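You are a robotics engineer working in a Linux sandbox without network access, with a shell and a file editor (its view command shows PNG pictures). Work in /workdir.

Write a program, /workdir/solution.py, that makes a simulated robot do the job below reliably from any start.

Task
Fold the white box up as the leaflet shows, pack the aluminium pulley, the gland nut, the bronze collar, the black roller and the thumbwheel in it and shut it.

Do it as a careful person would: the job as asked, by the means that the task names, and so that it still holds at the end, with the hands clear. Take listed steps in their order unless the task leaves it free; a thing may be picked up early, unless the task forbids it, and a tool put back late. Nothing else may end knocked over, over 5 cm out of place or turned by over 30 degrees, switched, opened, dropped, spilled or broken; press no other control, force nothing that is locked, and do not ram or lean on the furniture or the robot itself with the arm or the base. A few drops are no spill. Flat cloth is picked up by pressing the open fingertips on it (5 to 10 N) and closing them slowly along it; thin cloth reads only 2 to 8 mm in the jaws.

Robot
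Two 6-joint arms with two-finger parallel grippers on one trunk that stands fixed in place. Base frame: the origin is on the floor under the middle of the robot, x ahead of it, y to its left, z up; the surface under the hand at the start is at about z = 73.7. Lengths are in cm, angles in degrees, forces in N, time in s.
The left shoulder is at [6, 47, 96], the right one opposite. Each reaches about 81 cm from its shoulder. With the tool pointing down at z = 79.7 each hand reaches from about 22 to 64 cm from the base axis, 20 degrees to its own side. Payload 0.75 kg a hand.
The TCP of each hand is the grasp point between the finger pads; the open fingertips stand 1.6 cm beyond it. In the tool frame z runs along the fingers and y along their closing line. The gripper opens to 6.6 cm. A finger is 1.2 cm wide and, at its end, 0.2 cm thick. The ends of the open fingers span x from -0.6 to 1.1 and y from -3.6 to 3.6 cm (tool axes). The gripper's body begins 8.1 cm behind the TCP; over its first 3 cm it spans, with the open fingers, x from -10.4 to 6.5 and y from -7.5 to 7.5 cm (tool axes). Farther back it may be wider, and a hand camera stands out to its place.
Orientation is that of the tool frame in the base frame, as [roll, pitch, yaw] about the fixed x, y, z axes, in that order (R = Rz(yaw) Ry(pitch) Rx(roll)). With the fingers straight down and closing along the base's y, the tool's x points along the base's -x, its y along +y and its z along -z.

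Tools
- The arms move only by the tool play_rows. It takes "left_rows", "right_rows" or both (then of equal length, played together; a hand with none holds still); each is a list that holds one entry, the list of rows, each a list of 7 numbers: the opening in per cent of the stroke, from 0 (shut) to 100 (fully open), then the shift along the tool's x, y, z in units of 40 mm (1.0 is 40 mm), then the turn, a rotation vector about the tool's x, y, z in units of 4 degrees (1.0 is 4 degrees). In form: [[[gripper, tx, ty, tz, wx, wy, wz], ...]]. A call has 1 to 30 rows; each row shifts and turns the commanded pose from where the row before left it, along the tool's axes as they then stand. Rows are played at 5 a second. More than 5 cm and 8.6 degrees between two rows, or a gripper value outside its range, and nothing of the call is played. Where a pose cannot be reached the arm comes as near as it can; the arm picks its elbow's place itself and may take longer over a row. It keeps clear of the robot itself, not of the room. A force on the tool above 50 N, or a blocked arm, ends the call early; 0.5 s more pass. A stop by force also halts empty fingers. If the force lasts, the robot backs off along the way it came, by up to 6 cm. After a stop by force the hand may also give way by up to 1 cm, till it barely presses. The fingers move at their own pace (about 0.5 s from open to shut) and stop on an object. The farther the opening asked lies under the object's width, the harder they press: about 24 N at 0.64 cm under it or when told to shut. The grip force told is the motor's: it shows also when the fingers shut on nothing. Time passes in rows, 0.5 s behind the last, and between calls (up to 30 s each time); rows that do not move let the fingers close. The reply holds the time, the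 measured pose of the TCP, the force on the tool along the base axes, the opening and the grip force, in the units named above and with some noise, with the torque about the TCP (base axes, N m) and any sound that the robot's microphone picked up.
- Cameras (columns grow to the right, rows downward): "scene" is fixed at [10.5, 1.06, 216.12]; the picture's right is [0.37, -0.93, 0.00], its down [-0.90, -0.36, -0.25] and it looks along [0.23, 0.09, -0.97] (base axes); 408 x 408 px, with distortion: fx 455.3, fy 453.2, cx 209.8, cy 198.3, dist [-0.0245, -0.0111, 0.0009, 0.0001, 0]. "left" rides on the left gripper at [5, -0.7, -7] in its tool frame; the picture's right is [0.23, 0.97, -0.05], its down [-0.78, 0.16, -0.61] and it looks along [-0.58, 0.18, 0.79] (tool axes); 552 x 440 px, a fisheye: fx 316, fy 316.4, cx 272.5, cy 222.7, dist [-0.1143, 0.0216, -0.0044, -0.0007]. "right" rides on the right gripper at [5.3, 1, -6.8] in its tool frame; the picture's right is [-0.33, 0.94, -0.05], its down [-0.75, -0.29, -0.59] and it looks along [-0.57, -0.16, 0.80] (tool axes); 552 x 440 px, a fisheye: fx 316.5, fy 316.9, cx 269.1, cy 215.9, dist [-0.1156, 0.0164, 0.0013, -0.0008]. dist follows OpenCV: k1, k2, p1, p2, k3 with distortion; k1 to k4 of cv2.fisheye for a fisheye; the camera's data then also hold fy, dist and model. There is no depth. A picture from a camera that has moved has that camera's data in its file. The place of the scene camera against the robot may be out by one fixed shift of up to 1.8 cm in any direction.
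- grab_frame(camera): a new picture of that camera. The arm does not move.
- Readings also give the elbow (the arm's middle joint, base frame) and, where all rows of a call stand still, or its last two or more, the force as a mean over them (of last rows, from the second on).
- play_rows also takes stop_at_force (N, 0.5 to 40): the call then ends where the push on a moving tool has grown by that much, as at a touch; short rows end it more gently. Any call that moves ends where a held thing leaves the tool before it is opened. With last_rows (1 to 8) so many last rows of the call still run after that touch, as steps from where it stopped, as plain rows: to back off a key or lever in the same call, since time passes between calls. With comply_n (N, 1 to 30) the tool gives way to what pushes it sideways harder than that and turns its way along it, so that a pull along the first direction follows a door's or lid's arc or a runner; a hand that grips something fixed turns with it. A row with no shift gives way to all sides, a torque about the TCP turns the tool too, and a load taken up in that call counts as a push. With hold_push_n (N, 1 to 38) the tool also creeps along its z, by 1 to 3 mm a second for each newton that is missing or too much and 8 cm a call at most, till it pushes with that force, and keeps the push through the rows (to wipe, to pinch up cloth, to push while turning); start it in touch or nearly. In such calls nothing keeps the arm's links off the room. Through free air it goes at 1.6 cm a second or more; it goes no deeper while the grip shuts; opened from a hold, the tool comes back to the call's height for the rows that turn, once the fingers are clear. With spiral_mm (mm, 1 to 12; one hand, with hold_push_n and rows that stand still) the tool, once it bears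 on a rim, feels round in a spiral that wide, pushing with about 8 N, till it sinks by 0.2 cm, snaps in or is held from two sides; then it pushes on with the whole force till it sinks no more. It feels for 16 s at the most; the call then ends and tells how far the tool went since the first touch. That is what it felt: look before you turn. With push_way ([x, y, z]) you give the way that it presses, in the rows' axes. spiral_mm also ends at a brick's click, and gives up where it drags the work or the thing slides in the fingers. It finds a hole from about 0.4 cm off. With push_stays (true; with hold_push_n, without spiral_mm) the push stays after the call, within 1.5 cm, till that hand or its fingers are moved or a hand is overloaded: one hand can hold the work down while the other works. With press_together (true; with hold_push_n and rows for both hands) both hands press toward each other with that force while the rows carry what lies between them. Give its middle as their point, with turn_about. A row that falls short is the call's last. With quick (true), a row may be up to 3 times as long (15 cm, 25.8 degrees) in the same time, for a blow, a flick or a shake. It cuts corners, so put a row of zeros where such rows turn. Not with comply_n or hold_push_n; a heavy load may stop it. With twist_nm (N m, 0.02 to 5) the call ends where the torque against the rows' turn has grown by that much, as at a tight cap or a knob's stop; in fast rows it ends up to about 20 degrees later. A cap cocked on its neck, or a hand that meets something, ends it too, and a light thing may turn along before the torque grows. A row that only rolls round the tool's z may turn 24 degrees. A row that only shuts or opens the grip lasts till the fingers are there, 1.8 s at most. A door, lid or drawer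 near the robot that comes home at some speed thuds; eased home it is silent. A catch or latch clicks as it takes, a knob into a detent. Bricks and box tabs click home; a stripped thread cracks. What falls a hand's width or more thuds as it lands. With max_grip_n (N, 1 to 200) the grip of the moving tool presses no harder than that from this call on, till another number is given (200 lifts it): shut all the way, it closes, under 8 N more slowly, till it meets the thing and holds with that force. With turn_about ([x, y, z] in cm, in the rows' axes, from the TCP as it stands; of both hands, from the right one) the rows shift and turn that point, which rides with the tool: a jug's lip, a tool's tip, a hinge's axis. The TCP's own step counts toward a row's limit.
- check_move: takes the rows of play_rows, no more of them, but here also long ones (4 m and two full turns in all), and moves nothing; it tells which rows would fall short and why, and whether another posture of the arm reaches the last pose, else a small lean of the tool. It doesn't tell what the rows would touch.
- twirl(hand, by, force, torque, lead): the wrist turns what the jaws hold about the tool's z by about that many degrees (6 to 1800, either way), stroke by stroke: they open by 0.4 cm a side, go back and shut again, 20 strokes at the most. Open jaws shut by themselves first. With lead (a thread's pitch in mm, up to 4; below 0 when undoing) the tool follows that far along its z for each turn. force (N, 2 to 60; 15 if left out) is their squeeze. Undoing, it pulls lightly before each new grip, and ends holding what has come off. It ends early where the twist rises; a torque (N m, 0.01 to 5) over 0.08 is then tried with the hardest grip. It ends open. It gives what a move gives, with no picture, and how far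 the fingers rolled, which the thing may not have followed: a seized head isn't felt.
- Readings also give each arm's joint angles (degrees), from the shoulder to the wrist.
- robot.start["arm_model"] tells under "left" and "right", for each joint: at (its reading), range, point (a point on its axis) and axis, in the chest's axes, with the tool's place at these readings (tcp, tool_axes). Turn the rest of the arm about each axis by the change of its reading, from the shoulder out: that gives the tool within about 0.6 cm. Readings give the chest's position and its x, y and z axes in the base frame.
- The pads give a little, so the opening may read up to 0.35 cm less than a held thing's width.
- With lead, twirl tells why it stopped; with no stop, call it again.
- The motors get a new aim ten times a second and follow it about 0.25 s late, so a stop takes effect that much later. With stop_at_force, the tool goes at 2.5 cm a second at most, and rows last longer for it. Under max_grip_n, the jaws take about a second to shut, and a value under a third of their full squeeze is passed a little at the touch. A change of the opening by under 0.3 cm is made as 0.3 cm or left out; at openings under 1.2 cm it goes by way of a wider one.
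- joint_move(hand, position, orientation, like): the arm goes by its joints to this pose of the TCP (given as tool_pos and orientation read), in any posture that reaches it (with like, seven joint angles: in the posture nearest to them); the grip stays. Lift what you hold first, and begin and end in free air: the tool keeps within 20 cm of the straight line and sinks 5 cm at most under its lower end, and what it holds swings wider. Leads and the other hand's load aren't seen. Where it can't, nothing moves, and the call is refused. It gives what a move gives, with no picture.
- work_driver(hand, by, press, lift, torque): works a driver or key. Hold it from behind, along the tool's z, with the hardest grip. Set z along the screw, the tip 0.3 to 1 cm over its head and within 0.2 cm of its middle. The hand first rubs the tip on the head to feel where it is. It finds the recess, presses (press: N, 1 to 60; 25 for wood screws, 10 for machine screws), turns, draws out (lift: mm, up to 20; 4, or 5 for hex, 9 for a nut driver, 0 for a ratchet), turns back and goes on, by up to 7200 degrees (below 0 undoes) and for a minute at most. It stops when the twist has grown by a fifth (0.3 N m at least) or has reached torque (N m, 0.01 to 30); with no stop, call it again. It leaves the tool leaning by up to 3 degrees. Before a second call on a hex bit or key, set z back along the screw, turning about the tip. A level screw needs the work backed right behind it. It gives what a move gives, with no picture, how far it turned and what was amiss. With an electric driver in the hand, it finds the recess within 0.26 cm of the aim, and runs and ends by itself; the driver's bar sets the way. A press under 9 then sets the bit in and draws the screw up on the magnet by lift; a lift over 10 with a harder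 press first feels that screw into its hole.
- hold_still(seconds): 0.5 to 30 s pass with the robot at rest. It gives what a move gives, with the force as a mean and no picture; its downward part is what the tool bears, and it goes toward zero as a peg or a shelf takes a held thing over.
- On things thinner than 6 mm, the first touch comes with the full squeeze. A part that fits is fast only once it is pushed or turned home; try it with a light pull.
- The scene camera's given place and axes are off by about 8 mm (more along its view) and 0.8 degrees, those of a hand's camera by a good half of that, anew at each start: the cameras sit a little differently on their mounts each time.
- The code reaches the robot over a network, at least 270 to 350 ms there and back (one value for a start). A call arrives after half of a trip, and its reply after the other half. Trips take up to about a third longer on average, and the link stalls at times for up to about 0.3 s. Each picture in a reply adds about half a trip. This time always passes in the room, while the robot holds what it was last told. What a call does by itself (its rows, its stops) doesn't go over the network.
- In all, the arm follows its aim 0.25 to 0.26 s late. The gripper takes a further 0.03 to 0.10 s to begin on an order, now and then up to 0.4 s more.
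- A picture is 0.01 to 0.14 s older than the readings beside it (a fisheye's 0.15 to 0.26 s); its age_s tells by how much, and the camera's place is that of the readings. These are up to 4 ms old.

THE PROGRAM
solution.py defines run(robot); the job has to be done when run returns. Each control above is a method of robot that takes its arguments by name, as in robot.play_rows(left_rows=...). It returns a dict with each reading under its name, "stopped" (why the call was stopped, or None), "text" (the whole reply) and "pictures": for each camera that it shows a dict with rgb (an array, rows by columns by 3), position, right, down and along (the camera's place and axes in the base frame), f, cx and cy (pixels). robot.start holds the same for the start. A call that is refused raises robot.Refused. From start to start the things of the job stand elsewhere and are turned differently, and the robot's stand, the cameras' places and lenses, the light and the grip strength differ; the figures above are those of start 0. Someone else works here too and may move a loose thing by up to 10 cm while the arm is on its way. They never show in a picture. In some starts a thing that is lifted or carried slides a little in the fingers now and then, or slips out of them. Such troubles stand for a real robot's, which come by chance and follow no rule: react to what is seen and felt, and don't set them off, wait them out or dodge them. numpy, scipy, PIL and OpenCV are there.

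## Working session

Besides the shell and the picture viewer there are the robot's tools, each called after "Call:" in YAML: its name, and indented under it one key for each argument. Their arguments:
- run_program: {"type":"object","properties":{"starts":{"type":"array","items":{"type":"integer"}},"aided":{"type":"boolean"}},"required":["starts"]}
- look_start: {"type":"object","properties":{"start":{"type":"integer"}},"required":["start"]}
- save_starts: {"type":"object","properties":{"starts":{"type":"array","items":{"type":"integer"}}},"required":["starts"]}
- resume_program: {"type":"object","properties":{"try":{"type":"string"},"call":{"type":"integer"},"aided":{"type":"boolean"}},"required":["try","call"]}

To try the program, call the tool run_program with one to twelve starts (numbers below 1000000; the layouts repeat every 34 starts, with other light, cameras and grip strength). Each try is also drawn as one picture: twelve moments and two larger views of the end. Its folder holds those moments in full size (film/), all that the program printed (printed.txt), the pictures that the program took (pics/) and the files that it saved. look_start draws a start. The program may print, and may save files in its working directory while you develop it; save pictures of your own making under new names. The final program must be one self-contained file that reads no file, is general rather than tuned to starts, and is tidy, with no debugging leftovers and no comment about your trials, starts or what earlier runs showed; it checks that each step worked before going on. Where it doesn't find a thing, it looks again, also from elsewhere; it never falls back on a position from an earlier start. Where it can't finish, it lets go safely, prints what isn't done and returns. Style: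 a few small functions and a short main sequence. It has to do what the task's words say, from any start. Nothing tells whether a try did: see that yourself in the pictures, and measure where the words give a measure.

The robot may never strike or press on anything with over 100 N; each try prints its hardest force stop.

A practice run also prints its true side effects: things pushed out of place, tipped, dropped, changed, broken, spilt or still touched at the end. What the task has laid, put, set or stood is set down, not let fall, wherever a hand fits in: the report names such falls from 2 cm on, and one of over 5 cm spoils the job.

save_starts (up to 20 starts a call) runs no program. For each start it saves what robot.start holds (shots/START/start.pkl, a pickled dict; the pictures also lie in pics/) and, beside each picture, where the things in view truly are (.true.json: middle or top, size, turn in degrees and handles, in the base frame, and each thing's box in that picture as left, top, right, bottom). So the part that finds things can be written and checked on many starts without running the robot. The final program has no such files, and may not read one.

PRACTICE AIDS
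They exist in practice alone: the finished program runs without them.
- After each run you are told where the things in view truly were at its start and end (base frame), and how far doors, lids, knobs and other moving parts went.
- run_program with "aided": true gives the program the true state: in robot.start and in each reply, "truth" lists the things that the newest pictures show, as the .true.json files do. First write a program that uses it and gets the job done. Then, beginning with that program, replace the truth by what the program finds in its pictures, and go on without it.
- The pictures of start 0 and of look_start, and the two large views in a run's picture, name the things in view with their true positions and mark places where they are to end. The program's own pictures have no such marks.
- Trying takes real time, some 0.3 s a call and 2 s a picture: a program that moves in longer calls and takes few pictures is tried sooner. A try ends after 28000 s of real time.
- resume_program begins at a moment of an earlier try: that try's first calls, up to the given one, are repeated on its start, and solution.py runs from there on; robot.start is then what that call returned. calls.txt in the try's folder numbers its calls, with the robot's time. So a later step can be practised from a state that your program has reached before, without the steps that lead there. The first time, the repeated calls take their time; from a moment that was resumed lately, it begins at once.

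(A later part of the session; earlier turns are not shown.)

View /workdir/tmp/m0.png

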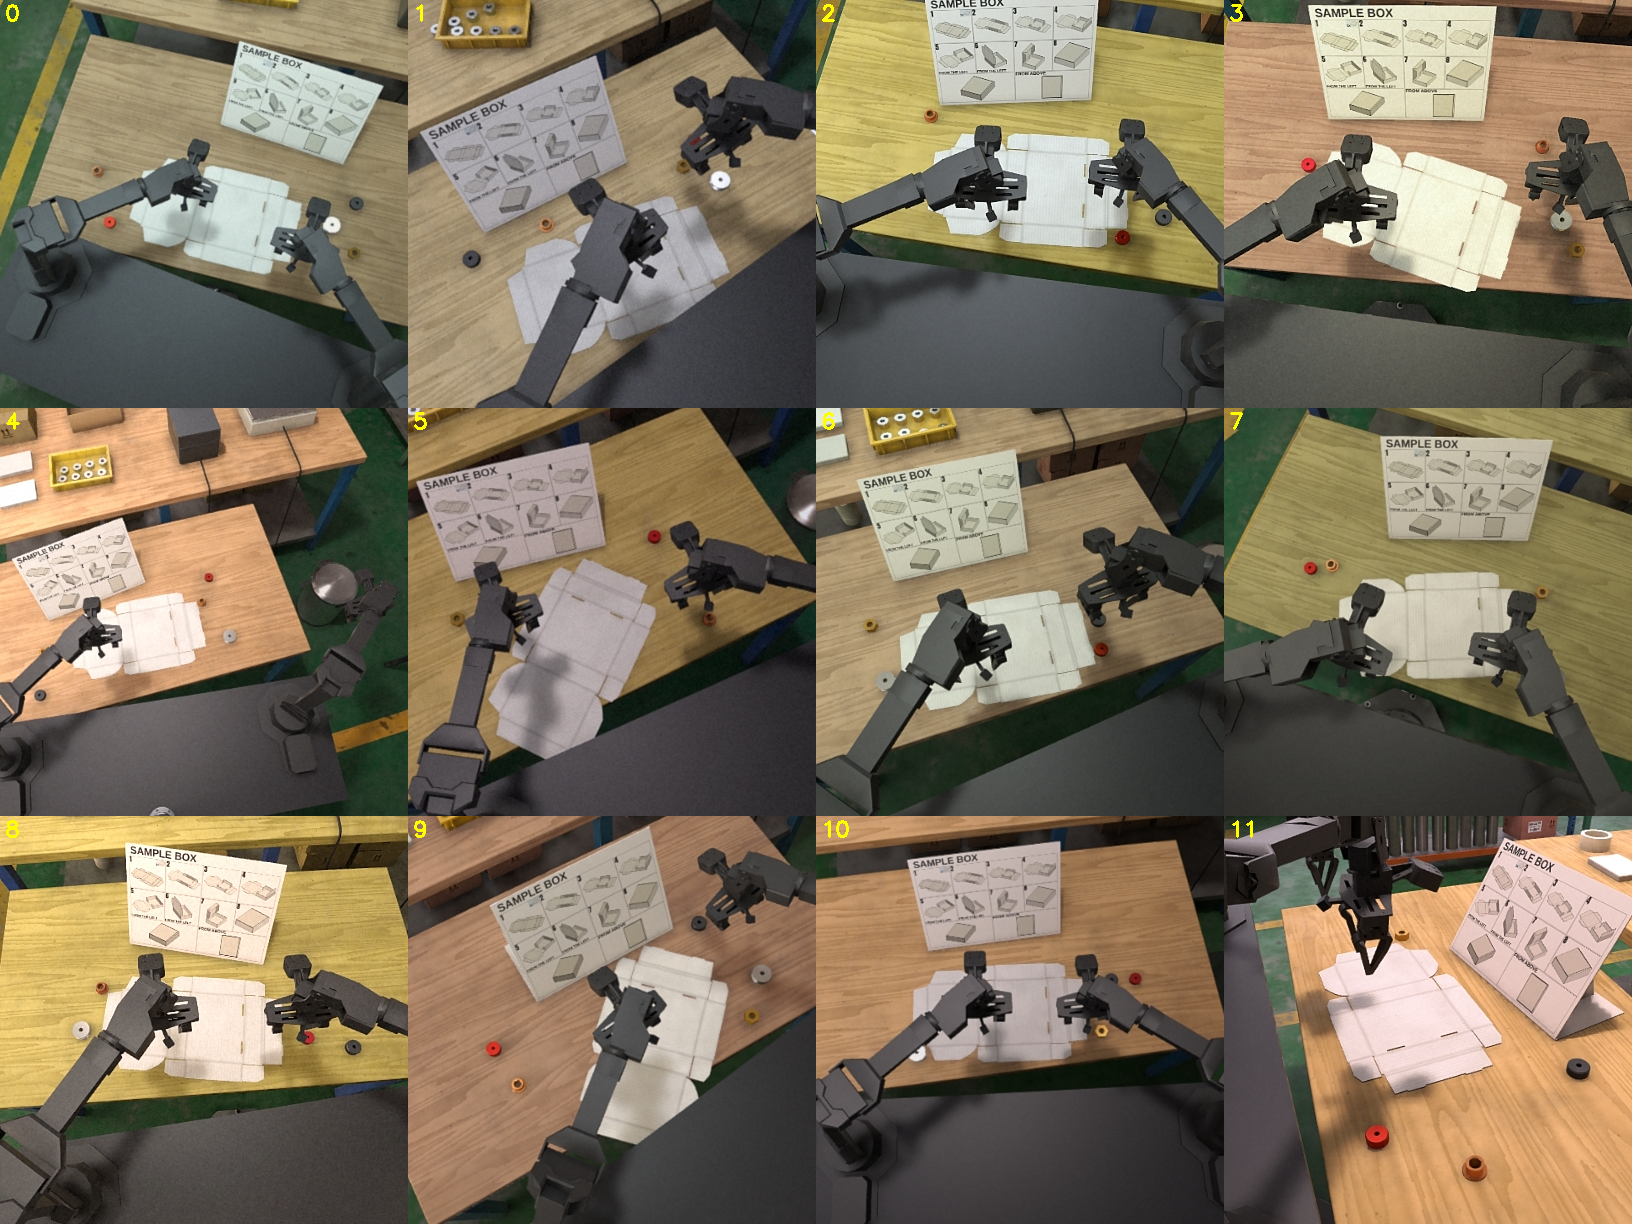

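View /workdir/tmp/m1.png

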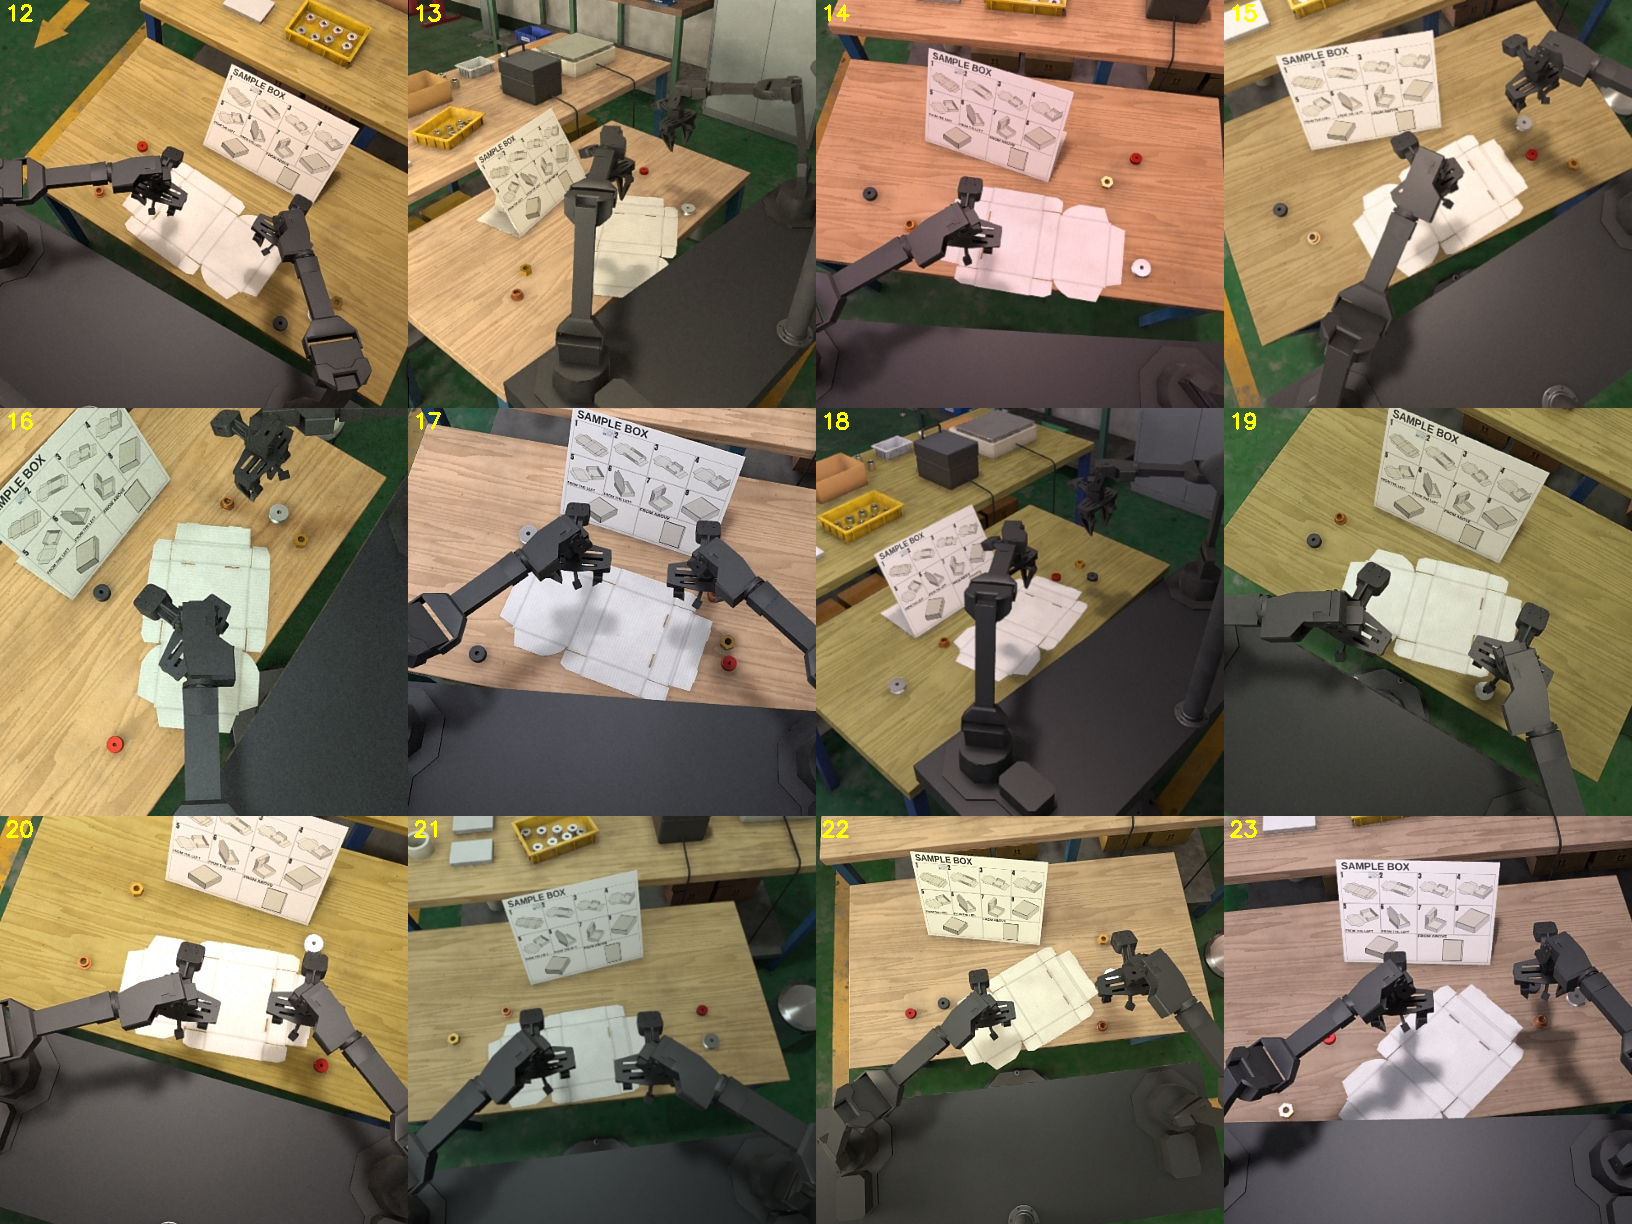

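View /workdir/tmp/m2.png

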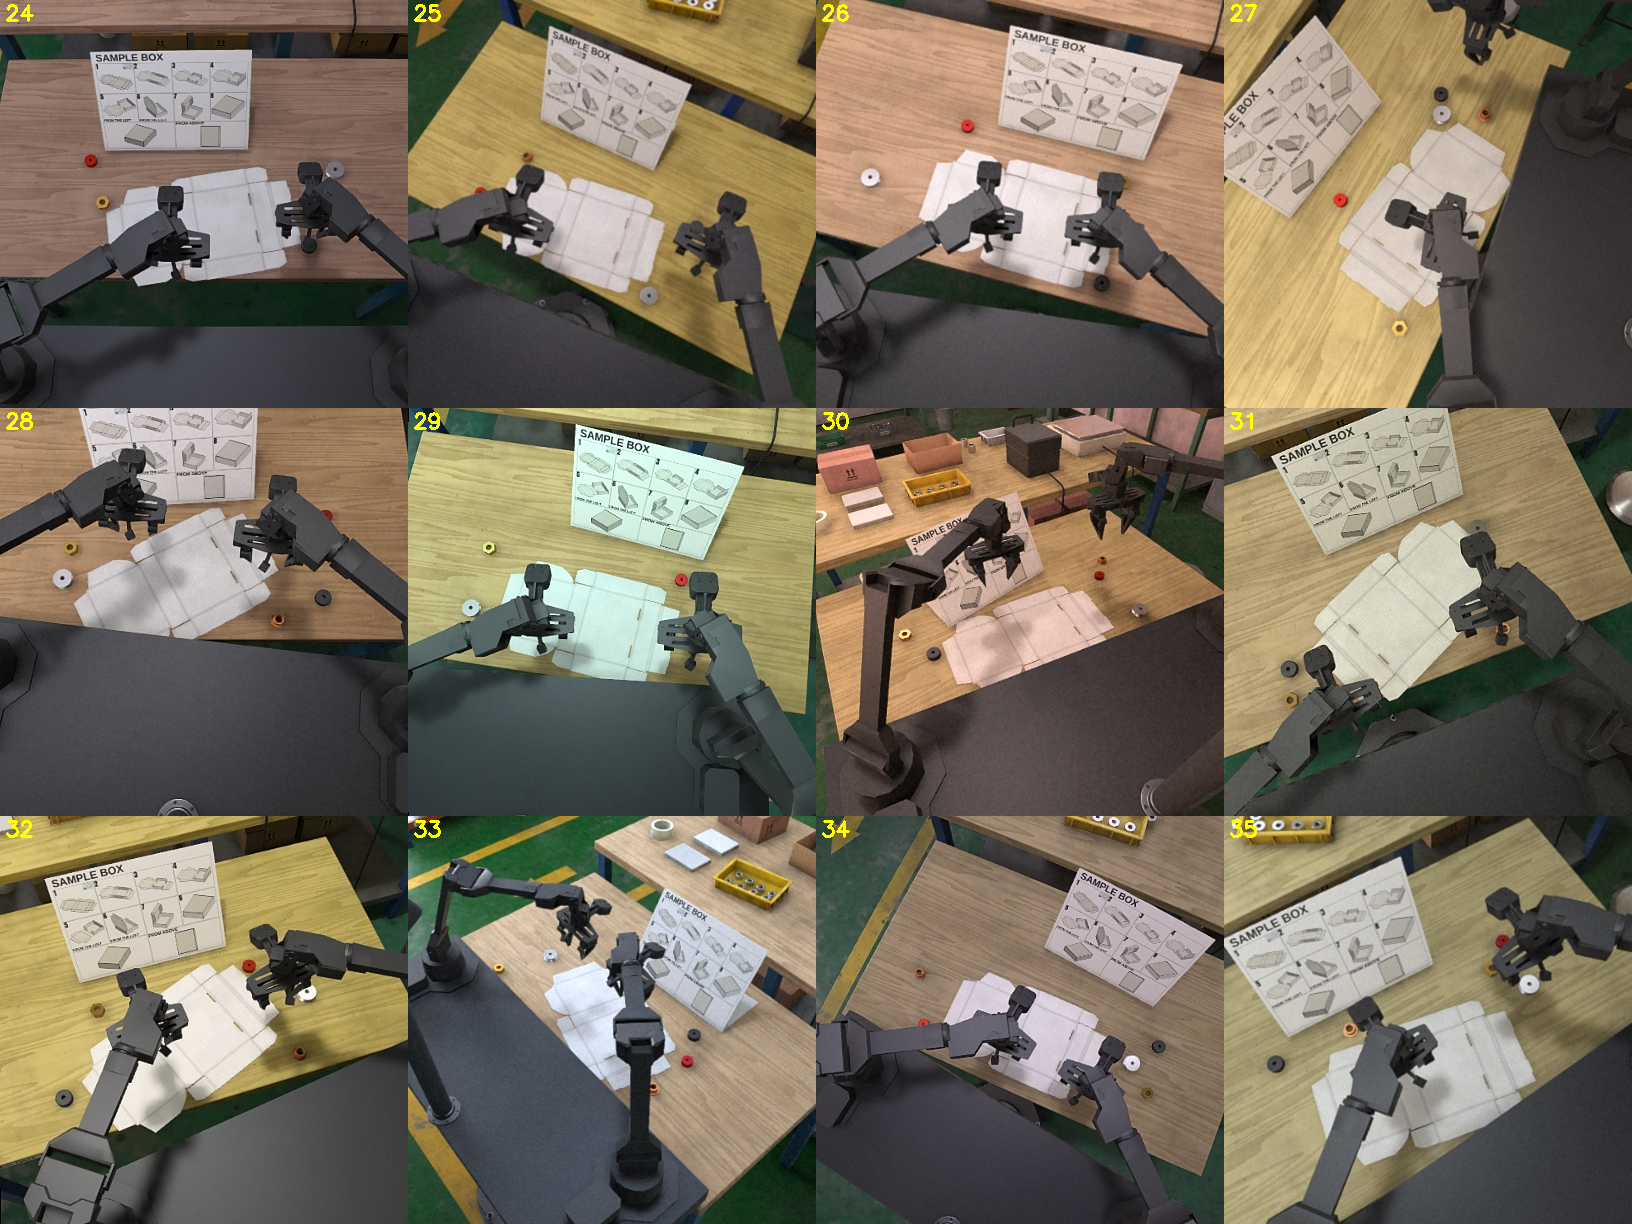

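```bash
cd /workdir && cat > tmp/geom.py <<'E'
import json,glob,os,cv2,numpy as np,collections
S=sorted(int(d) for d in os.listdir('shots'))
acc=collections.defaultdict(list)
for s in S:
    T={}
    for c in ['scene','left','right']:
        for t in json.load(open(f'shots/{s}/pics/000_{c}.true.json'))['things']: T[t['name']]=t
    b=T['white box']; a=np.radians(b['yaw']); R=np.array([[np.cos(a),-np.sin(a),0],[np.sin(a),np.cos(a),0],[0,0,1]]); c=np.array(b['centre'])
    for n,t in T.items():
        if 'pivot' in t:
            acc[n].append(np.r_[(np.array(t['centre'])-c)@R,(np.array(t['pivot'])-c)@R,np.array(t['axis'])@R,(np.array(t['handles'][0])-c)@R if 'handles' in t else [0,0,0],t['shut_open'],t['now']])
    if 'leaflet' in T: print(s,T['leaflet'])
np.set_printoptions(precision=2,suppress=True,linewidth=200)
for n,v in acc.items(): print(f'{n:28s}',len(v),np.mean(v,0),np.std(v,0).max().round(2))
im=cv2.imread('shots/11/pics/000_scene.png')
cv2.imwrite('tmp/a.png',cv2.resize(im,None,fx=3,fy=3,interpolation=cv2.INTER_CUBIC))
E
python3 tmp/geom.py; python3 -c "import mujoco" ; pip list 2>/dev/null | head -50; which gcc g++ cc clang
```

```text
30 {'name': 'leaflet', 'centre': [63.9, 8.0, 86.5], 'size': [42.0, 19.3, 26.5], 'yaw': -72.0, 'tilt': 0, 'foot_top_z': [73.2, 99.7], 'box': [322, 80, 578, 429]}
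white box back wall          38 [-0.01 10.74  0.   -0.02  8.16  0.    1.    0.    0.    0.    0.    0.   90.    0.    0.  ] 0.06
white box lid                32 [-0.02 20.94  0.   -0.   13.26  0.    1.    0.    0.    0.    0.    0.   90.    0.    0.  ] 0.12
white box left back ear      31 [-12.71  10.67   0.   -12.78   7.82   0.     1.     0.     0.   -11.69  12.86   0.    90.     0.     0.  ] 0.09
white box left lid wing      31 [-11.68  21.26   0.    -9.73  20.94   0.    -0.     1.     0.   -13.22  22.43   0.    90.     0.     0.  ] 0.13
white box right back ear     17 [12.66 10.7   0.   12.75  7.84  0.    1.    0.    0.   12.25 12.89  0.   90.    0.    0.  ] 0.06
white box right lid wing     17 [11.64 21.26  0.    9.68 20.94  0.    0.   -1.    0.   13.16 22.46  0.   90.    0.    0.  ] 0.11
white box lid flap           14 [-0.07 30.69  0.   -0.06 28.58  0.    1.    0.    0.   -0.07 32.06  0.   90.    0.    0.  ] 0.15
white box left side          32 [-12.74  -0.01   0.   -10.16  -0.     0.    -0.     1.     0.     0.     0.     0.    90.     0.     0.  ] 0.09
white box left front ear     30 [-12.69 -10.76   0.   -12.78  -7.83   0.    -1.    -0.     0.   -11.67 -13.04   0.    90.     0.     0.  ] 0.08
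white box inner wall         30 [ -0.   -16.45   0.    -0.01 -13.93   0.    -1.    -0.     0.    -0.   -18.16   0.    90.     0.     0.  ] 0.12
white box wall top           32 [ -0.02 -13.62   0.    -0.   -13.25   0.    -1.    -0.     0.     0.     0.     0.    90.     0.     0.  ] 0.09
white box right front ear    14 [ 12.69 -10.76   0.    12.77  -7.85   0.    -1.    -0.     0.    12.25 -13.04   0.    90.     0.     0.  ] 0.08
white box front wall         31 [ -0.01 -10.73   0.    -0.    -8.16   0.    -1.    -0.     0.     0.     0.     0.    90.     0.     0.  ] 0.08
white box right side         10 [12.71  0.    0.   10.14  0.02  0.   -0.   -1.    0.    0.    0.    0.   90.    0.    0.  ] 0.06which: no gcc in (/usr/local/sbin:/usr/local/bin:/usr/sbin:/usr/bin:/sbin:/bin)
which: no g++ in (/usr/local/sbin:/usr/local/bin:/usr/sbin:/usr/bin:/sbin:/bin)
which: no cc in (/usr/local/sbin:/usr/local/bin:/usr/sbin:/usr/bin:/sbin:/bin)
which: no clang in (/usr/local/sbin:/usr/local/bin:/usr/sbin:/usr/bin:/sbin:/bin)
```

View /workdir/tmp/a.png

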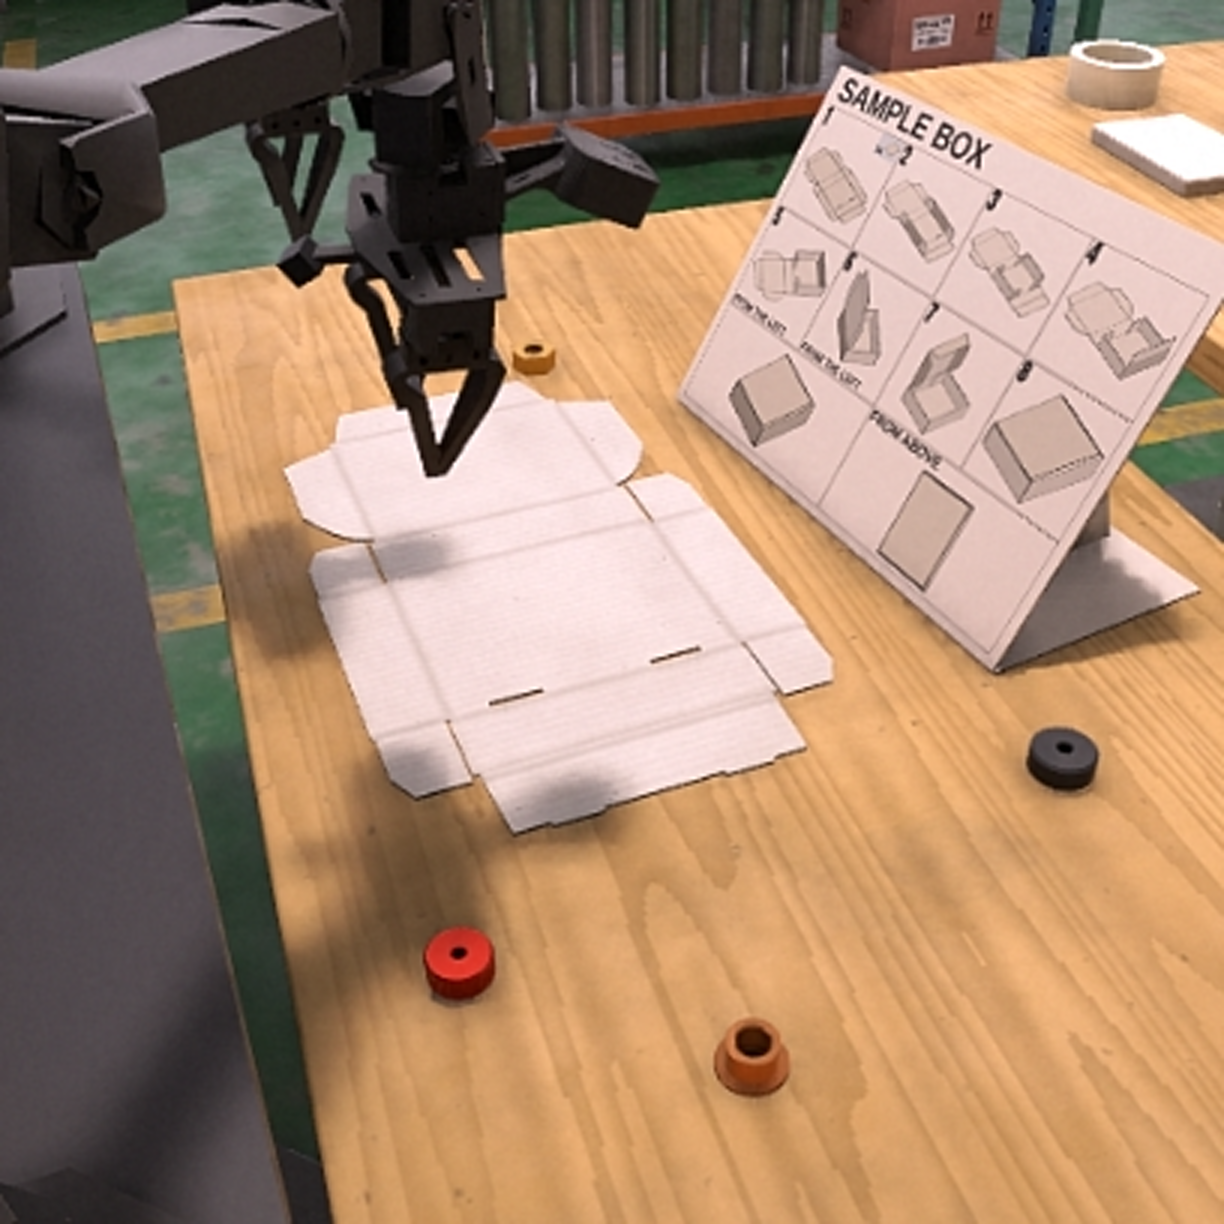

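```bash
cd /workdir && for m in mujoco matplotlib numba torch sklearn skimage shapely trimesh; do python3 -c "import $m; print('$m', getattr($m,'__version__',''))" 2>&1 | tail -1; done; python3 --version
```

```text
mujoco 3.10.0
ModuleNotFoundError: No module named 'matplotlib'
ModuleNotFoundError: No module named 'numba'
ModuleNotFoundError: No module named 'torch'
ModuleNotFoundError: No module named 'sklearn'
ModuleNotFoundError: No module named 'skimage'
ModuleNotFoundError: No module named 'shapely'
ModuleNotFoundError: No module named 'trimesh'
Python 3.13.15
```

```bash
cd /workdir && mkdir -p dev && cat > dev/base0.py <<'E'
import numpy as np, cv2, pickle, time
from scipy.spatial.transform import Rotation as Rot
np.set_printoptions(precision=2, suppress=True, linewidth=200)
def unit(v):
    v=np.asarray(v,float); return v/np.linalg.norm(v)
def frame(z,x):
    z=unit(z); x=np.asarray(x,float); x=unit(x-z*(x@z)); return np.column_stack([x,np.cross(z,x),z])
def pose(r,h): return np.array(r[h+'_tool_pos'],float),Rot.from_euler('xyz',r[h+'_orientation'],degrees=True).as_matrix()
DOWN=frame([0,0,-1],[-1,0,0])
class Bot:
    def __init__(s,robot):
        s.r=robot; s.last=robot.start
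        s.cmd={h:pose(robot.start,h) for h in('left','right')}; s.g={'left':100,'right':100}
    def rows(s,h,p,R,n,g):
        p0,R0=s.cmd[h]; rv=Rot.from_matrix(R0.T@R).as_rotvec()/n; out=[]; Rc=R0
        for i in range(n):
            out.append([g,*(Rc.T@(p-p0)/n/4),*(np.degrees(rv)/4)]); Rc=Rc@Rot.from_rotvec(rv).as_matrix()
        s.cmd[h]=(p,R); s.g[h]=g
        return [[float(x) for x in r] for r in out]
    def go(s,h,p=None,R=None,g=None,step=3,**kw):
        p0,R0=s.cmd[h]; p=p0 if p is None else np.array(p,float); R=R0 if R is None else R; g=s.g[h] if g is None else g
        n=int(max(1,np.ceil(np.linalg.norm(p-p0)/step),np.ceil(np.degrees(Rot.from_matrix(R0.T@R).magnitude())/7)))
        s.last=s.r.play_rows(**{h+'_rows':[s.rows(h,p,R,n,g)]},**kw)
        pm,Rm=pose(s.last,h)
        print(h,'t',s.last['time_s'],'cmd',p,'err',pm-p,np.degrees(Rot.from_matrix(Rm@R.T).as_rotvec()),'F',s.last[h+'_ft_force'],'w',s.last[h+'_width'],s.last['stopped'],list(s.last.get('pictures',{})))
        return s.last
E
cat > dev/e1.py <<'E'
def run(robot):
    b=Bot(robot)
    print([k for k in robot.start])
    r=b.go('left'); print(r['text']); print([k for k in r]); print(r.get('truth'))
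    for i in range(3): b.go('left')
    print(robot.check_move(left_rows=[[[100,0,0,0,0,0,0],[100,-8,0,0,0,0,0]]]))
    b.go('left',[30,45,105],DOWN); b.go('right',[30,-45,105],DOWN)
    r=robot.grab_frame(camera='scene'); print(r['text']); print([k for k in r]); print(r.get('truth'))
    # leaflet
    b.go('right',[48,-15,100],frame([0.6,0.3,-0.7],[0,0,1]) if False else frame([0.35,0.2,-0.9],[-1,-0.2,0]))
    robot.hold_still(seconds=0.5)
    r=robot.grab_frame(camera='right'); print(r['text']); print(r.get('truth'))
    b.go('right',[58,-10,92],frame([0.45,0.25,-0.85],[-1,-0.2,0]))
    robot.hold_still(seconds=0.5)
    r=robot.grab_frame(camera='right')
    r=robot.grab_frame(camera='scene')
E
cat dev/base0.py dev/e1.py > solution.py
```

```text
(no output)
```

Call:
run_program:
  starts: [0]
  aided: true

```text
start 0: the program ran to its end; ended at 20 s after 15 calls; force stops 0; side effects: none; picture: runs/004_start0/film.png
truly, at the start (base frame, cm): white box middle [41.6, 4.1, 73.8], turned 7.0 degrees; aluminium pulley middle [50.1, -24.2, 74.6], turned -140.0 degrees; white box inside top [41.6, 4.3, 74.0], turned 7.0 degrees; gland nut middle [44.2, -33.2, 74.6], turned 104.0 degrees; bronze collar middle [39.8, 51.4, 74.7], turned -133.0 degrees; black roller middle [59.6, -29.4, 74.6], turned 151.0 degrees; thumbwheel middle [25.9, 40.6, 74.5], turned 42.0 degrees; white box back wall middle [40.3, 14.8, 73.8], turned to -0.0 degrees (shut 90.0, open 0.0); white box lid middle [39.0, 24.9, 73.8], turned to 0.0 degrees (shut 90.0, open 0.0); white box left back ear middle [27.7, 13.1, 73.8], turned to 0.0 degrees (shut 90.0, open 0.0); white box left lid wing middle [27.4, 23.8, 73.8], turned to 0.0 degrees (shut 90.0, open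 0.0); white box right back ear middle [52.9, 16.3, 73.8], turned to 0.0 degrees (shut 90.0, open 0.0); white box right lid wing middle [50.6, 26.7, 73.8], turned to 0.0 degrees (shut 90.0, open 0.0); white box lid flap middle [37.8, 34.6, 73.8], turned to 0.0 degrees (shut 90.0, open 0.0); white box left side middle [29.0, 2.5, 73.8], turned to 0.0 degrees (shut 90.0, open 0.0); white box left front ear middle [30.4, -8.1, 73.8], turned to -0.0 degrees (shut 90.0, open 0.0)
truly, at the end (base frame, cm): white box middle [41.6, 4.1, 73.8], turned 7.0 degrees; aluminium pulley middle [50.1, -24.2, 74.6], turned -140.0 degrees; white box inside top [41.6, 4.3, 74.0], turned 7.0 degrees; bronze collar middle [39.8, 51.4, 74.7], turned -133.0 degrees; black roller middle [59.6, -29.4, 74.6], turned 151.0 degrees; thumbwheel middle [25.9, 40.6, 74.5], turned 42.0 degrees; white box right front ear middle [55.6, -5.0, 73.8], turned to -0.0 degrees (shut 90.0, open 0.0); white box inner wall middle [43.7, -12.2, 73.8], turned to -0.0 degrees (shut 90.0, open 0.0); white box wall top middle [43.3, -9.4, 73.8], turned to -0.0 degrees (shut 90.0, open 0.0); white box front wall middle [43.0, -6.5, 73.8], turned to -0.0 degrees (shut 90.0, open 0.0); white box right side middle [54.3, 5.7, 73.8], turned to 0.0 degrees (shut 90.0, open 0.0); leaflet middle [79.8, -0.3, 87.0], turned -88.0 degrees; white box right back ear middle [52.9, 16.3, 73.8], turned to 0.0 degrees (shut 90.0, open 0.0); white box left front ear middle [30.4, -8.1, 73.8], turned to -0.0 degrees (shut 90.0, open 0.0); white box lid flap middle [37.8, 34.6, 73.8], turned to 0.0 degrees (shut 90.0, open 0.0); white box back wall middle [40.3, 14.8, 73.8], turned to -0.0 degrees (shut 90.0, open 0.0)
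truly, parts that move: white box back wall turns from 90 (shut) to 0 (open) degrees: -0 at the start, -0 to -0 on the way, -0 at the end; white box lid turns from 90 (shut) to 0 (open) degrees: 0 at the start, 0 to 0 on the way, 0 at the end; white box left back ear turns from 90 (shut) to 0 (open) degrees: 0 at the start, 0 to 0 on the way, 0 at the end; white box left lid wing turns from 90 (shut) to 0 (open) degrees: 0 at the start, 0 to 0 on the way, 0 at the end; white box right back ear turns from 90 (shut) to 0 (open) degrees: 0 at the start, 0 to 0 on the way, 0 at the end; white box right lid wing turns from 90 (shut) to 0 (open) degrees: 0 at the start, 0 to 0 on the way, 0 at the end; white box lid flap turns from 90 (shut) to 0 (open) degrees: 0 at the start, 0 to 0 on the way, 0 at the end; white box left side turns from 90 (shut) to 0 (open) degrees: 0 at the start, 0 to 0 on the way, 0 at the end
te box inside', 'top': [41.6, 4.3, 74.0], 'size': [17.6, 12.6], 'yaw': 7.0}, {'name': 'gland nut', 'centre': [44.2, -33.2, 74.6], 'size': [3.4, 3.9, 1.8], 'yaw': 104.0, 'tilt': 0, 'foot_top_z': [73.7, 75.5]}, {'name': 'bronze collar', 'centre': [39.8, 51.4, 74.7], 'size': [3.8, 3.8, 2.0], 'yaw': -133.0, 'tilt': 0, 'foot_top_z': [73.7, 75.7]}, {'name': 'black roller', 'centre': [59.6, -29.4, 74.6], 'size': [4.2, 4.2, 1.8], 'yaw': 151.0, 'tilt': 0, 'foot_top_z': [73.7, 75.5]}, {'name': 'thumbwheel', 'centre': [25.9, 40.6, 74.5], 'size': [3.6, 3.6, 1.7], 'yaw': 42.0, 'tilt': 0, 'foot_top_z': [73.7, 75.4]}, {'name': 'white box inner wall', 'centre': [43.7, -12.2, 73.8], 'handles': [[43.9, -13.9, 73.8]], 'moves': 'turns', 'axis': [-0.99, -0.12, 0.0], 'pivot': [43.4, -9.7, 73.8], 'now': -0.0, 'shut_open': [90.0, 0.0]}, {'name': 'white box wall top', 'centre': [43.3, -9.4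, 73.8], 'moves': 'turns', 'axis': [-0.99, -0.12, 0.0], 'pivot': [43.3, -9.0, 73.8], 'now': -0.0, 'shut_open': [90.0, 0.0]}, {'name': 'white box front wall', 'centre': [43.0, -6.5, 73.8], 'moves': 'turns', 'axis': [-0.99, -0.12, 0.0], 'pivot': [42.7, -4.0, 73.8], 'now': -0.0, 'shut_open': [90.0, 0.0]}, {'name': 'white box right front ear', 'centre': [55.6, -5.0, 73.8], 'handles': [[55.5, -7.3, 73.8]], 'moves': 'turns', 'axis': [-0.99, -0.12, 0.0], 'pivot': [55.3, -2.0, 73.8], 'now': -0.0, 'shut_open': [90.0, 0.0]}, {'name': 'white box left front ear', 'centre': [30.4, -8.1, 73.8], 'handles': [[31.7, -10.3, 73.8]], 'moves': 'turns', 'axis': [-0.99, -0.12, 0.0], 'pivot': [29.9, -5.2, 73.8], 'now': -0.0, 'shut_open': [90.0, 0.0]}, {'name': 'white box lid flap', 'centre': [37.8, 34.6, 73.8], 'handles': [[37.6, 35.9, 73.8]], 'moves': 'turns', 'axis': [0.99, 0.12, 0.0], 'pivot': [38.1, 32.5, 73.8], 'now': 0.0, 'shut_open': [90.0, 0.0]}, {'name': 'white box right side', 'centre': [54.3, 5.7, 73.8], 'moves': 'turns', 'axis': [0.12, -0.99, 0.0], 'pivot': [51.7, 5.4, 73.8], 'now': 0.0, 'shut_open': [90.0, 0.0]}, {'name': 'white box left side', 'centre': [29.0, 2.5, 73.8], 'moves': 'turns', 'axis': [-0.12, 0.99, 0.0], 'pivot': [31.6, 2.9, 73.8], 'now': 0.0, 'shut_open': [90.0, 0.0]}, {'name': 'white box left lid wing', 'centre': [27.4, 23.8, 73.8], 'handles': [[25.7, 24.7, 73.8]], 'moves': 'turns', 'axis': [-0.12, 0.99, 0.0], 'pivot': [29.4, 23.7, 73.8], 'now': 0.0, 'shut_open': [90.0, 0.0]}]
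right t 17.9 cmd [ 58. -10.  92.] err [-0.37  0.28 -0.02] [-0.13  0.61  0.33] F [-14.2, -10.2, -0.6] w 6.59 None []
```

```bash
cd /workdir; ls -R runs/004_start0; cut -c1-420 runs/004_start0/printed.txt; cat runs/004_start0/calls.txt | cut -c1-200
```

```text
runs/004_start0:
calls.txt
film
film.png
pics
printed.txt
solution.py

runs/004_start0/film:
00_0s.png
01_0s.png
02_7s.png
03_7s.png
04_11s.png
05_11s.png
06_16s.png
07_16s.png
08_20s.png
09_20s.png
10_20s.png
11_20s.png

runs/004_start0/pics:
000_left.json
000_left.png
000_right.json
000_right.png
000_scene.json
000_scene.png
009_scene.json
009_scene.png
012_right.json
012_right.png
016_right.json
016_right.png
017_scene.json
017_scene.png
['stopped', 'text', 'time_s', 'left_tool_pos', 'left_orientation', 'left_ft_force', 'left_wrist_torque', 'left_width', 'left_grip_force', 'left_joint angles', 'left_elbow', 'right_tool_pos', 'right_orientation', 'right_ft_force', 'right_wrist_torque', 'right_width', 'right_grip_force', 'right_joint angles', 'right_elbow', 'chest position', 'chest axes', 'truth', 'pictures', 'arm_model']
left t 0.9 cmd [37.7  17.84 98.06] err [-0.05  0.04  0.  ] [ 0.2  0.1 -0. ] F [-3.4, 2.9, -1.9] w 6.59 None []
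time_s: 0.9
left_tool_pos: [37.65, 17.88, 98.06]
left_orientation: [178.9, -1.1, 179.8]
left_ft_force: [-3.4, 2.9, -1.9]
left_mean force: [-3.23, 2.88, -1.85]
left_wrist_torque: [-0.09, -0.11, 0.0]
left_width: 6.59
left_grip_force: 0.1
left_joint angles: [42.6, 16.0, 0.0, 84.0, 0.0, 81.6, 42.4]
left_elbow: [16.3, 37.5, 123.19]
right_tool_pos: [32.49, -13.79, 103.94]
right_orientation: [-178.8, -1.0, -179.7]
right_ft_force: [-4.0, -4.9, -3.7]
right_mean force: [-3.39, -4.02, -2.66]
right_wrist_torque: [0.11, -0.05, -0.04]
right_width: 6.59
right_grip_force: 0.0
right_joint angles: [51.4, 13.9, 0.0, 75.7, 0.0, 92.0, 51.0]
right_elbow: [14.1, -36.79, 123.7]
left joints allow a turn about the tool's z of: [210.0, -130.0]
chest position: [-0.01, 0.01, 96.01]
chest axes: [[1.0, 0.0, 0.0], [0.0, 1.0, 0.0], [0.0, 0.0, 1.0]]
['stopped', 'text', 'time_s', 'left_tool_pos', 'left_orientation', 'left_ft_force', 'left_mean force', 'left_wrist_torque', 'left_width', 'left_grip_force', 'left_joint angles', 'left_elbow', 'right_tool_pos', 'right_orientation', 'right_ft_force', 'right_mean force', 'right_wrist_torque', 'right_width', 'right_grip_force', 'right_joint angles', 'right_elbow', "left joints allow a turn about the tool's z of", 'chest 
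[{'name': 'white box', 'centre': [41.6, 4.1, 73.8], 'size': [20.3, 16.3, 0.3], 'yaw': 7.0, 'tilt': 0, 'foot_top_z': [73.7, 74.0]}, {'name': 'aluminium pulley', 'centre': [50.1, -24.2, 74.6], 'size': [5.0, 5.0, 1.8], 'yaw': -140.0, 'tilt': 0, 'foot_top_z': [73.7, 75.5]}, {'name': 'white box inside', 'top': [41.6, 4.3, 74.0], 'size': [17.6, 12.6], 'yaw': 7.0}, {'name': 'gland nut', 'centre': [44.2, -33.2, 74.6], 'size'
left t 1.9 cmd [37.7  17.84 98.06] err [-0.05  0.04  0.  ] [ 0.2  0.1 -0. ] F [-4.1, 3.5, -2.2] w 6.59 None []
left t 3.0 cmd [37.7  17.84 98.06] err [-0.05  0.04  0.  ] [ 0.2  0.1 -0. ] F [-3.2, 3.5, -2.2] w 6.59 None []
left t 4.0 cmd [37.7  17.84 98.06] err [-0.05  0.04  0.  ] [ 0.2  0.1 -0. ] F [-2.9, 3.2, -2.6] w 6.59 None []
{'stopped': None, 'text': 'left hand would fall short: row 2 (row 2: the arm is stretched; short by 15.9 cm and 0.0 degrees; no clear posture reaches the last pose from here)', 'left hand would fall short': 'row 2 (row 2: the arm is stretched; short by 15.9 cm and 0.0 degrees; no clear posture reaches the last pose from here)', 'truth': [{'name': 'white box', 'centre': [41.6, 4.1, 73.8], 'size': [20.3, 16.3, 0.3], 'y
left t 7.2 cmd [ 30.  45. 105.] err [ 0.07 -0.16 -0.04] [-0.5 -0.4  0.2] F [7.2, -0.5, 3.9] w 6.59 None []
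right t 10.3 cmd [ 30. -45. 105.] err [ 0.15  0.13 -0.12] [ 0.6  0.2 -0.1] F [7.7, 1.0, 3.7] w 6.59 None []
taken
['stopped', 'text', 'taken', 'truth', 'pictures']
[{'name': 'white box', 'centre': [41.6, 4.1, 73.8], 'size': [20.3, 16.3, 0.3], 'yaw': 7.0, 'tilt': 0, 'foot_top_z': [73.7, 74.0]}, {'name': 'aluminium pulley', 'centre': [50.1, -24.2, 74.6], 'size': [5.0, 5.0, 1.8], 'yaw': -140.0, 'tilt': 0, 'foot_top_z': [73.7, 75.5]}, {'name': 'white box inside', 'top': [41.6, 4.3, 74.0], 'size': [17.6, 12.6], 'yaw': 7.0}, {'name': 'gland nut', 'centre': [44.2, -33.2, 74.6], 'size'
right t 14.0 cmd [ 48. -15. 100.] err [-0.21 -0.39 -0.08] [-0.13  0.67 -0.25] F [-8.4, -8.9, -1.9] w 6.59 None []
taken
[{'name': 'white box', 'centre': [41.6, 4.1, 73.8], 'size': [20.3, 16.3, 0.3], 'yaw': 7.0, 'tilt': 0, 'foot_top_z': [73.7, 74.0]}, {'name': 'aluminium pulley', 'centre': [50.1, -24.2, 74.6], 'size': [5.0, 5.0, 1.8], 'yaw': -140.0, 'tilt': 0, 'foot_top_z': [73.7, 75.5]}, {'name': 'white box inside', 'top': [41.6, 4.3, 74.0], 'size': [17.6, 12.6], 'yaw': 7.0}, {'name': 'gland nut', 'centre': [44.2, -33.2, 74.6], 'size'
right t 17.9 cmd [ 58. -10.  92.] err [-0.37  0.28 -0.02] [-0.13  0.61  0.33] F [-14.2, -10.2, -0.6] w 6.59 None []
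1 0.9 s play_rows
2 1.9 s play_rows
3 3.0 s play_rows
4 4.0 s play_rows
5 4.4 s check_move
6 7.2 s play_rows
7 10.3 s play_rows
8 10.6 s grab_frame
9 14.0 s play_rows
10 15.3 s hold_still
11 15.7 s grab_frame
12 17.9 s play_rows
13 19.2 s hold_still
14 19.6 s grab_frame
15 20.1 s grab_frame
```

View /workdir/runs/004_start0/film.png

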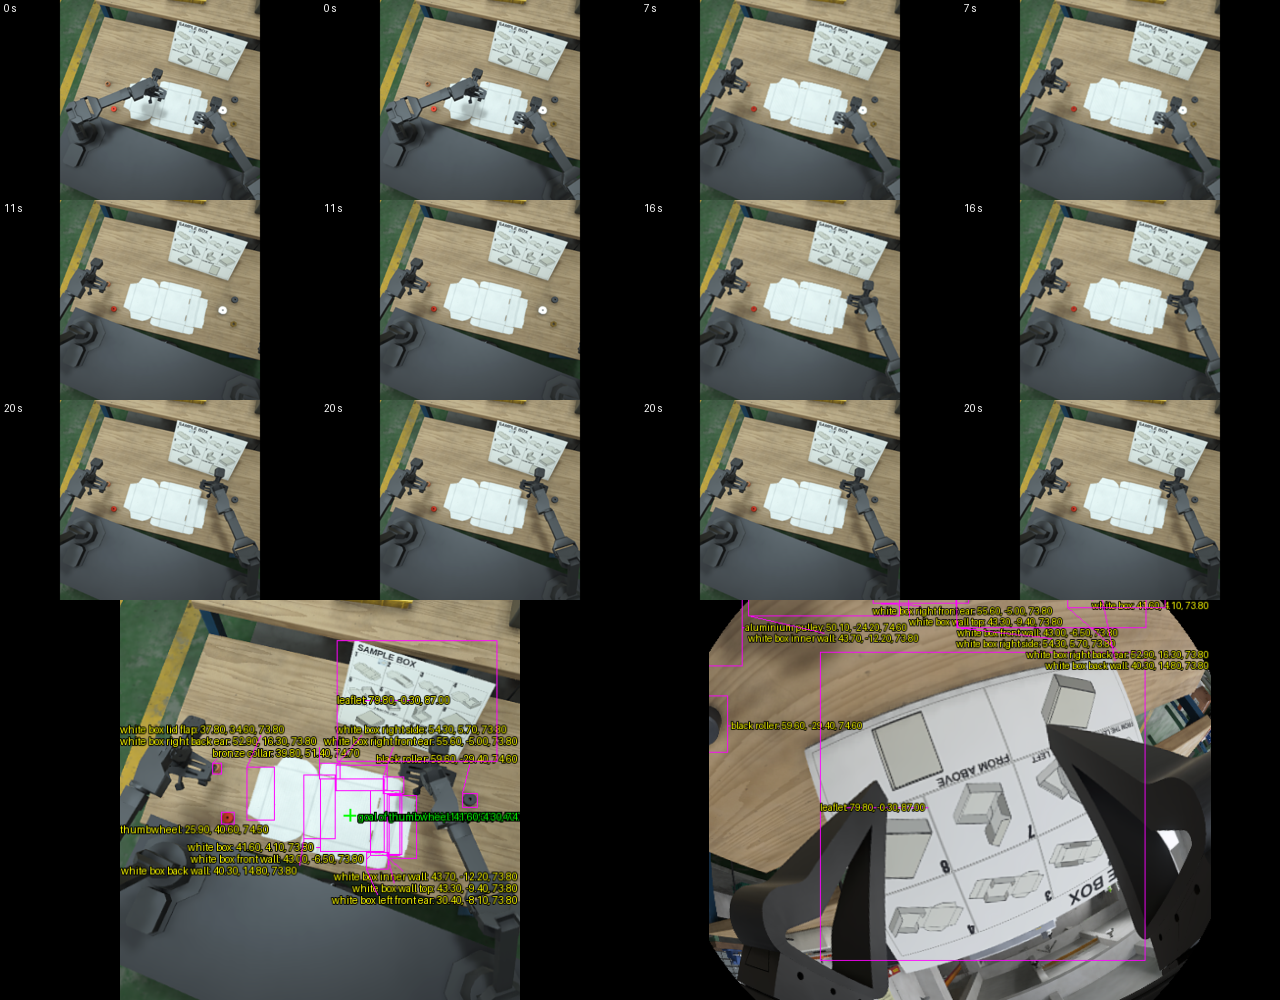

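```bash
cd /workdir && python3 -c "
import cv2,numpy as np
a=cv2.imread('runs/004_start0/pics/016_right.png')[::-1,::-1][30:400,70:470]
b=cv2.imread('shots/3/pics/000_scene.png')[0:125,80:280]
b=cv2.resize(b,None,fx=5,fy=5,interpolation=cv2.INTER_CUBIC)
a=cv2.resize(a,None,fx=2.5,fy=2.5,interpolation=cv2.INTER_CUBIC)
cv2.imwrite('tmp/a.png',np.vstack([a,b]))
print(cv2.imread('runs/004_start0/film/03_7s.png').shape)
"
```

```text
(400, 640, 3)
```

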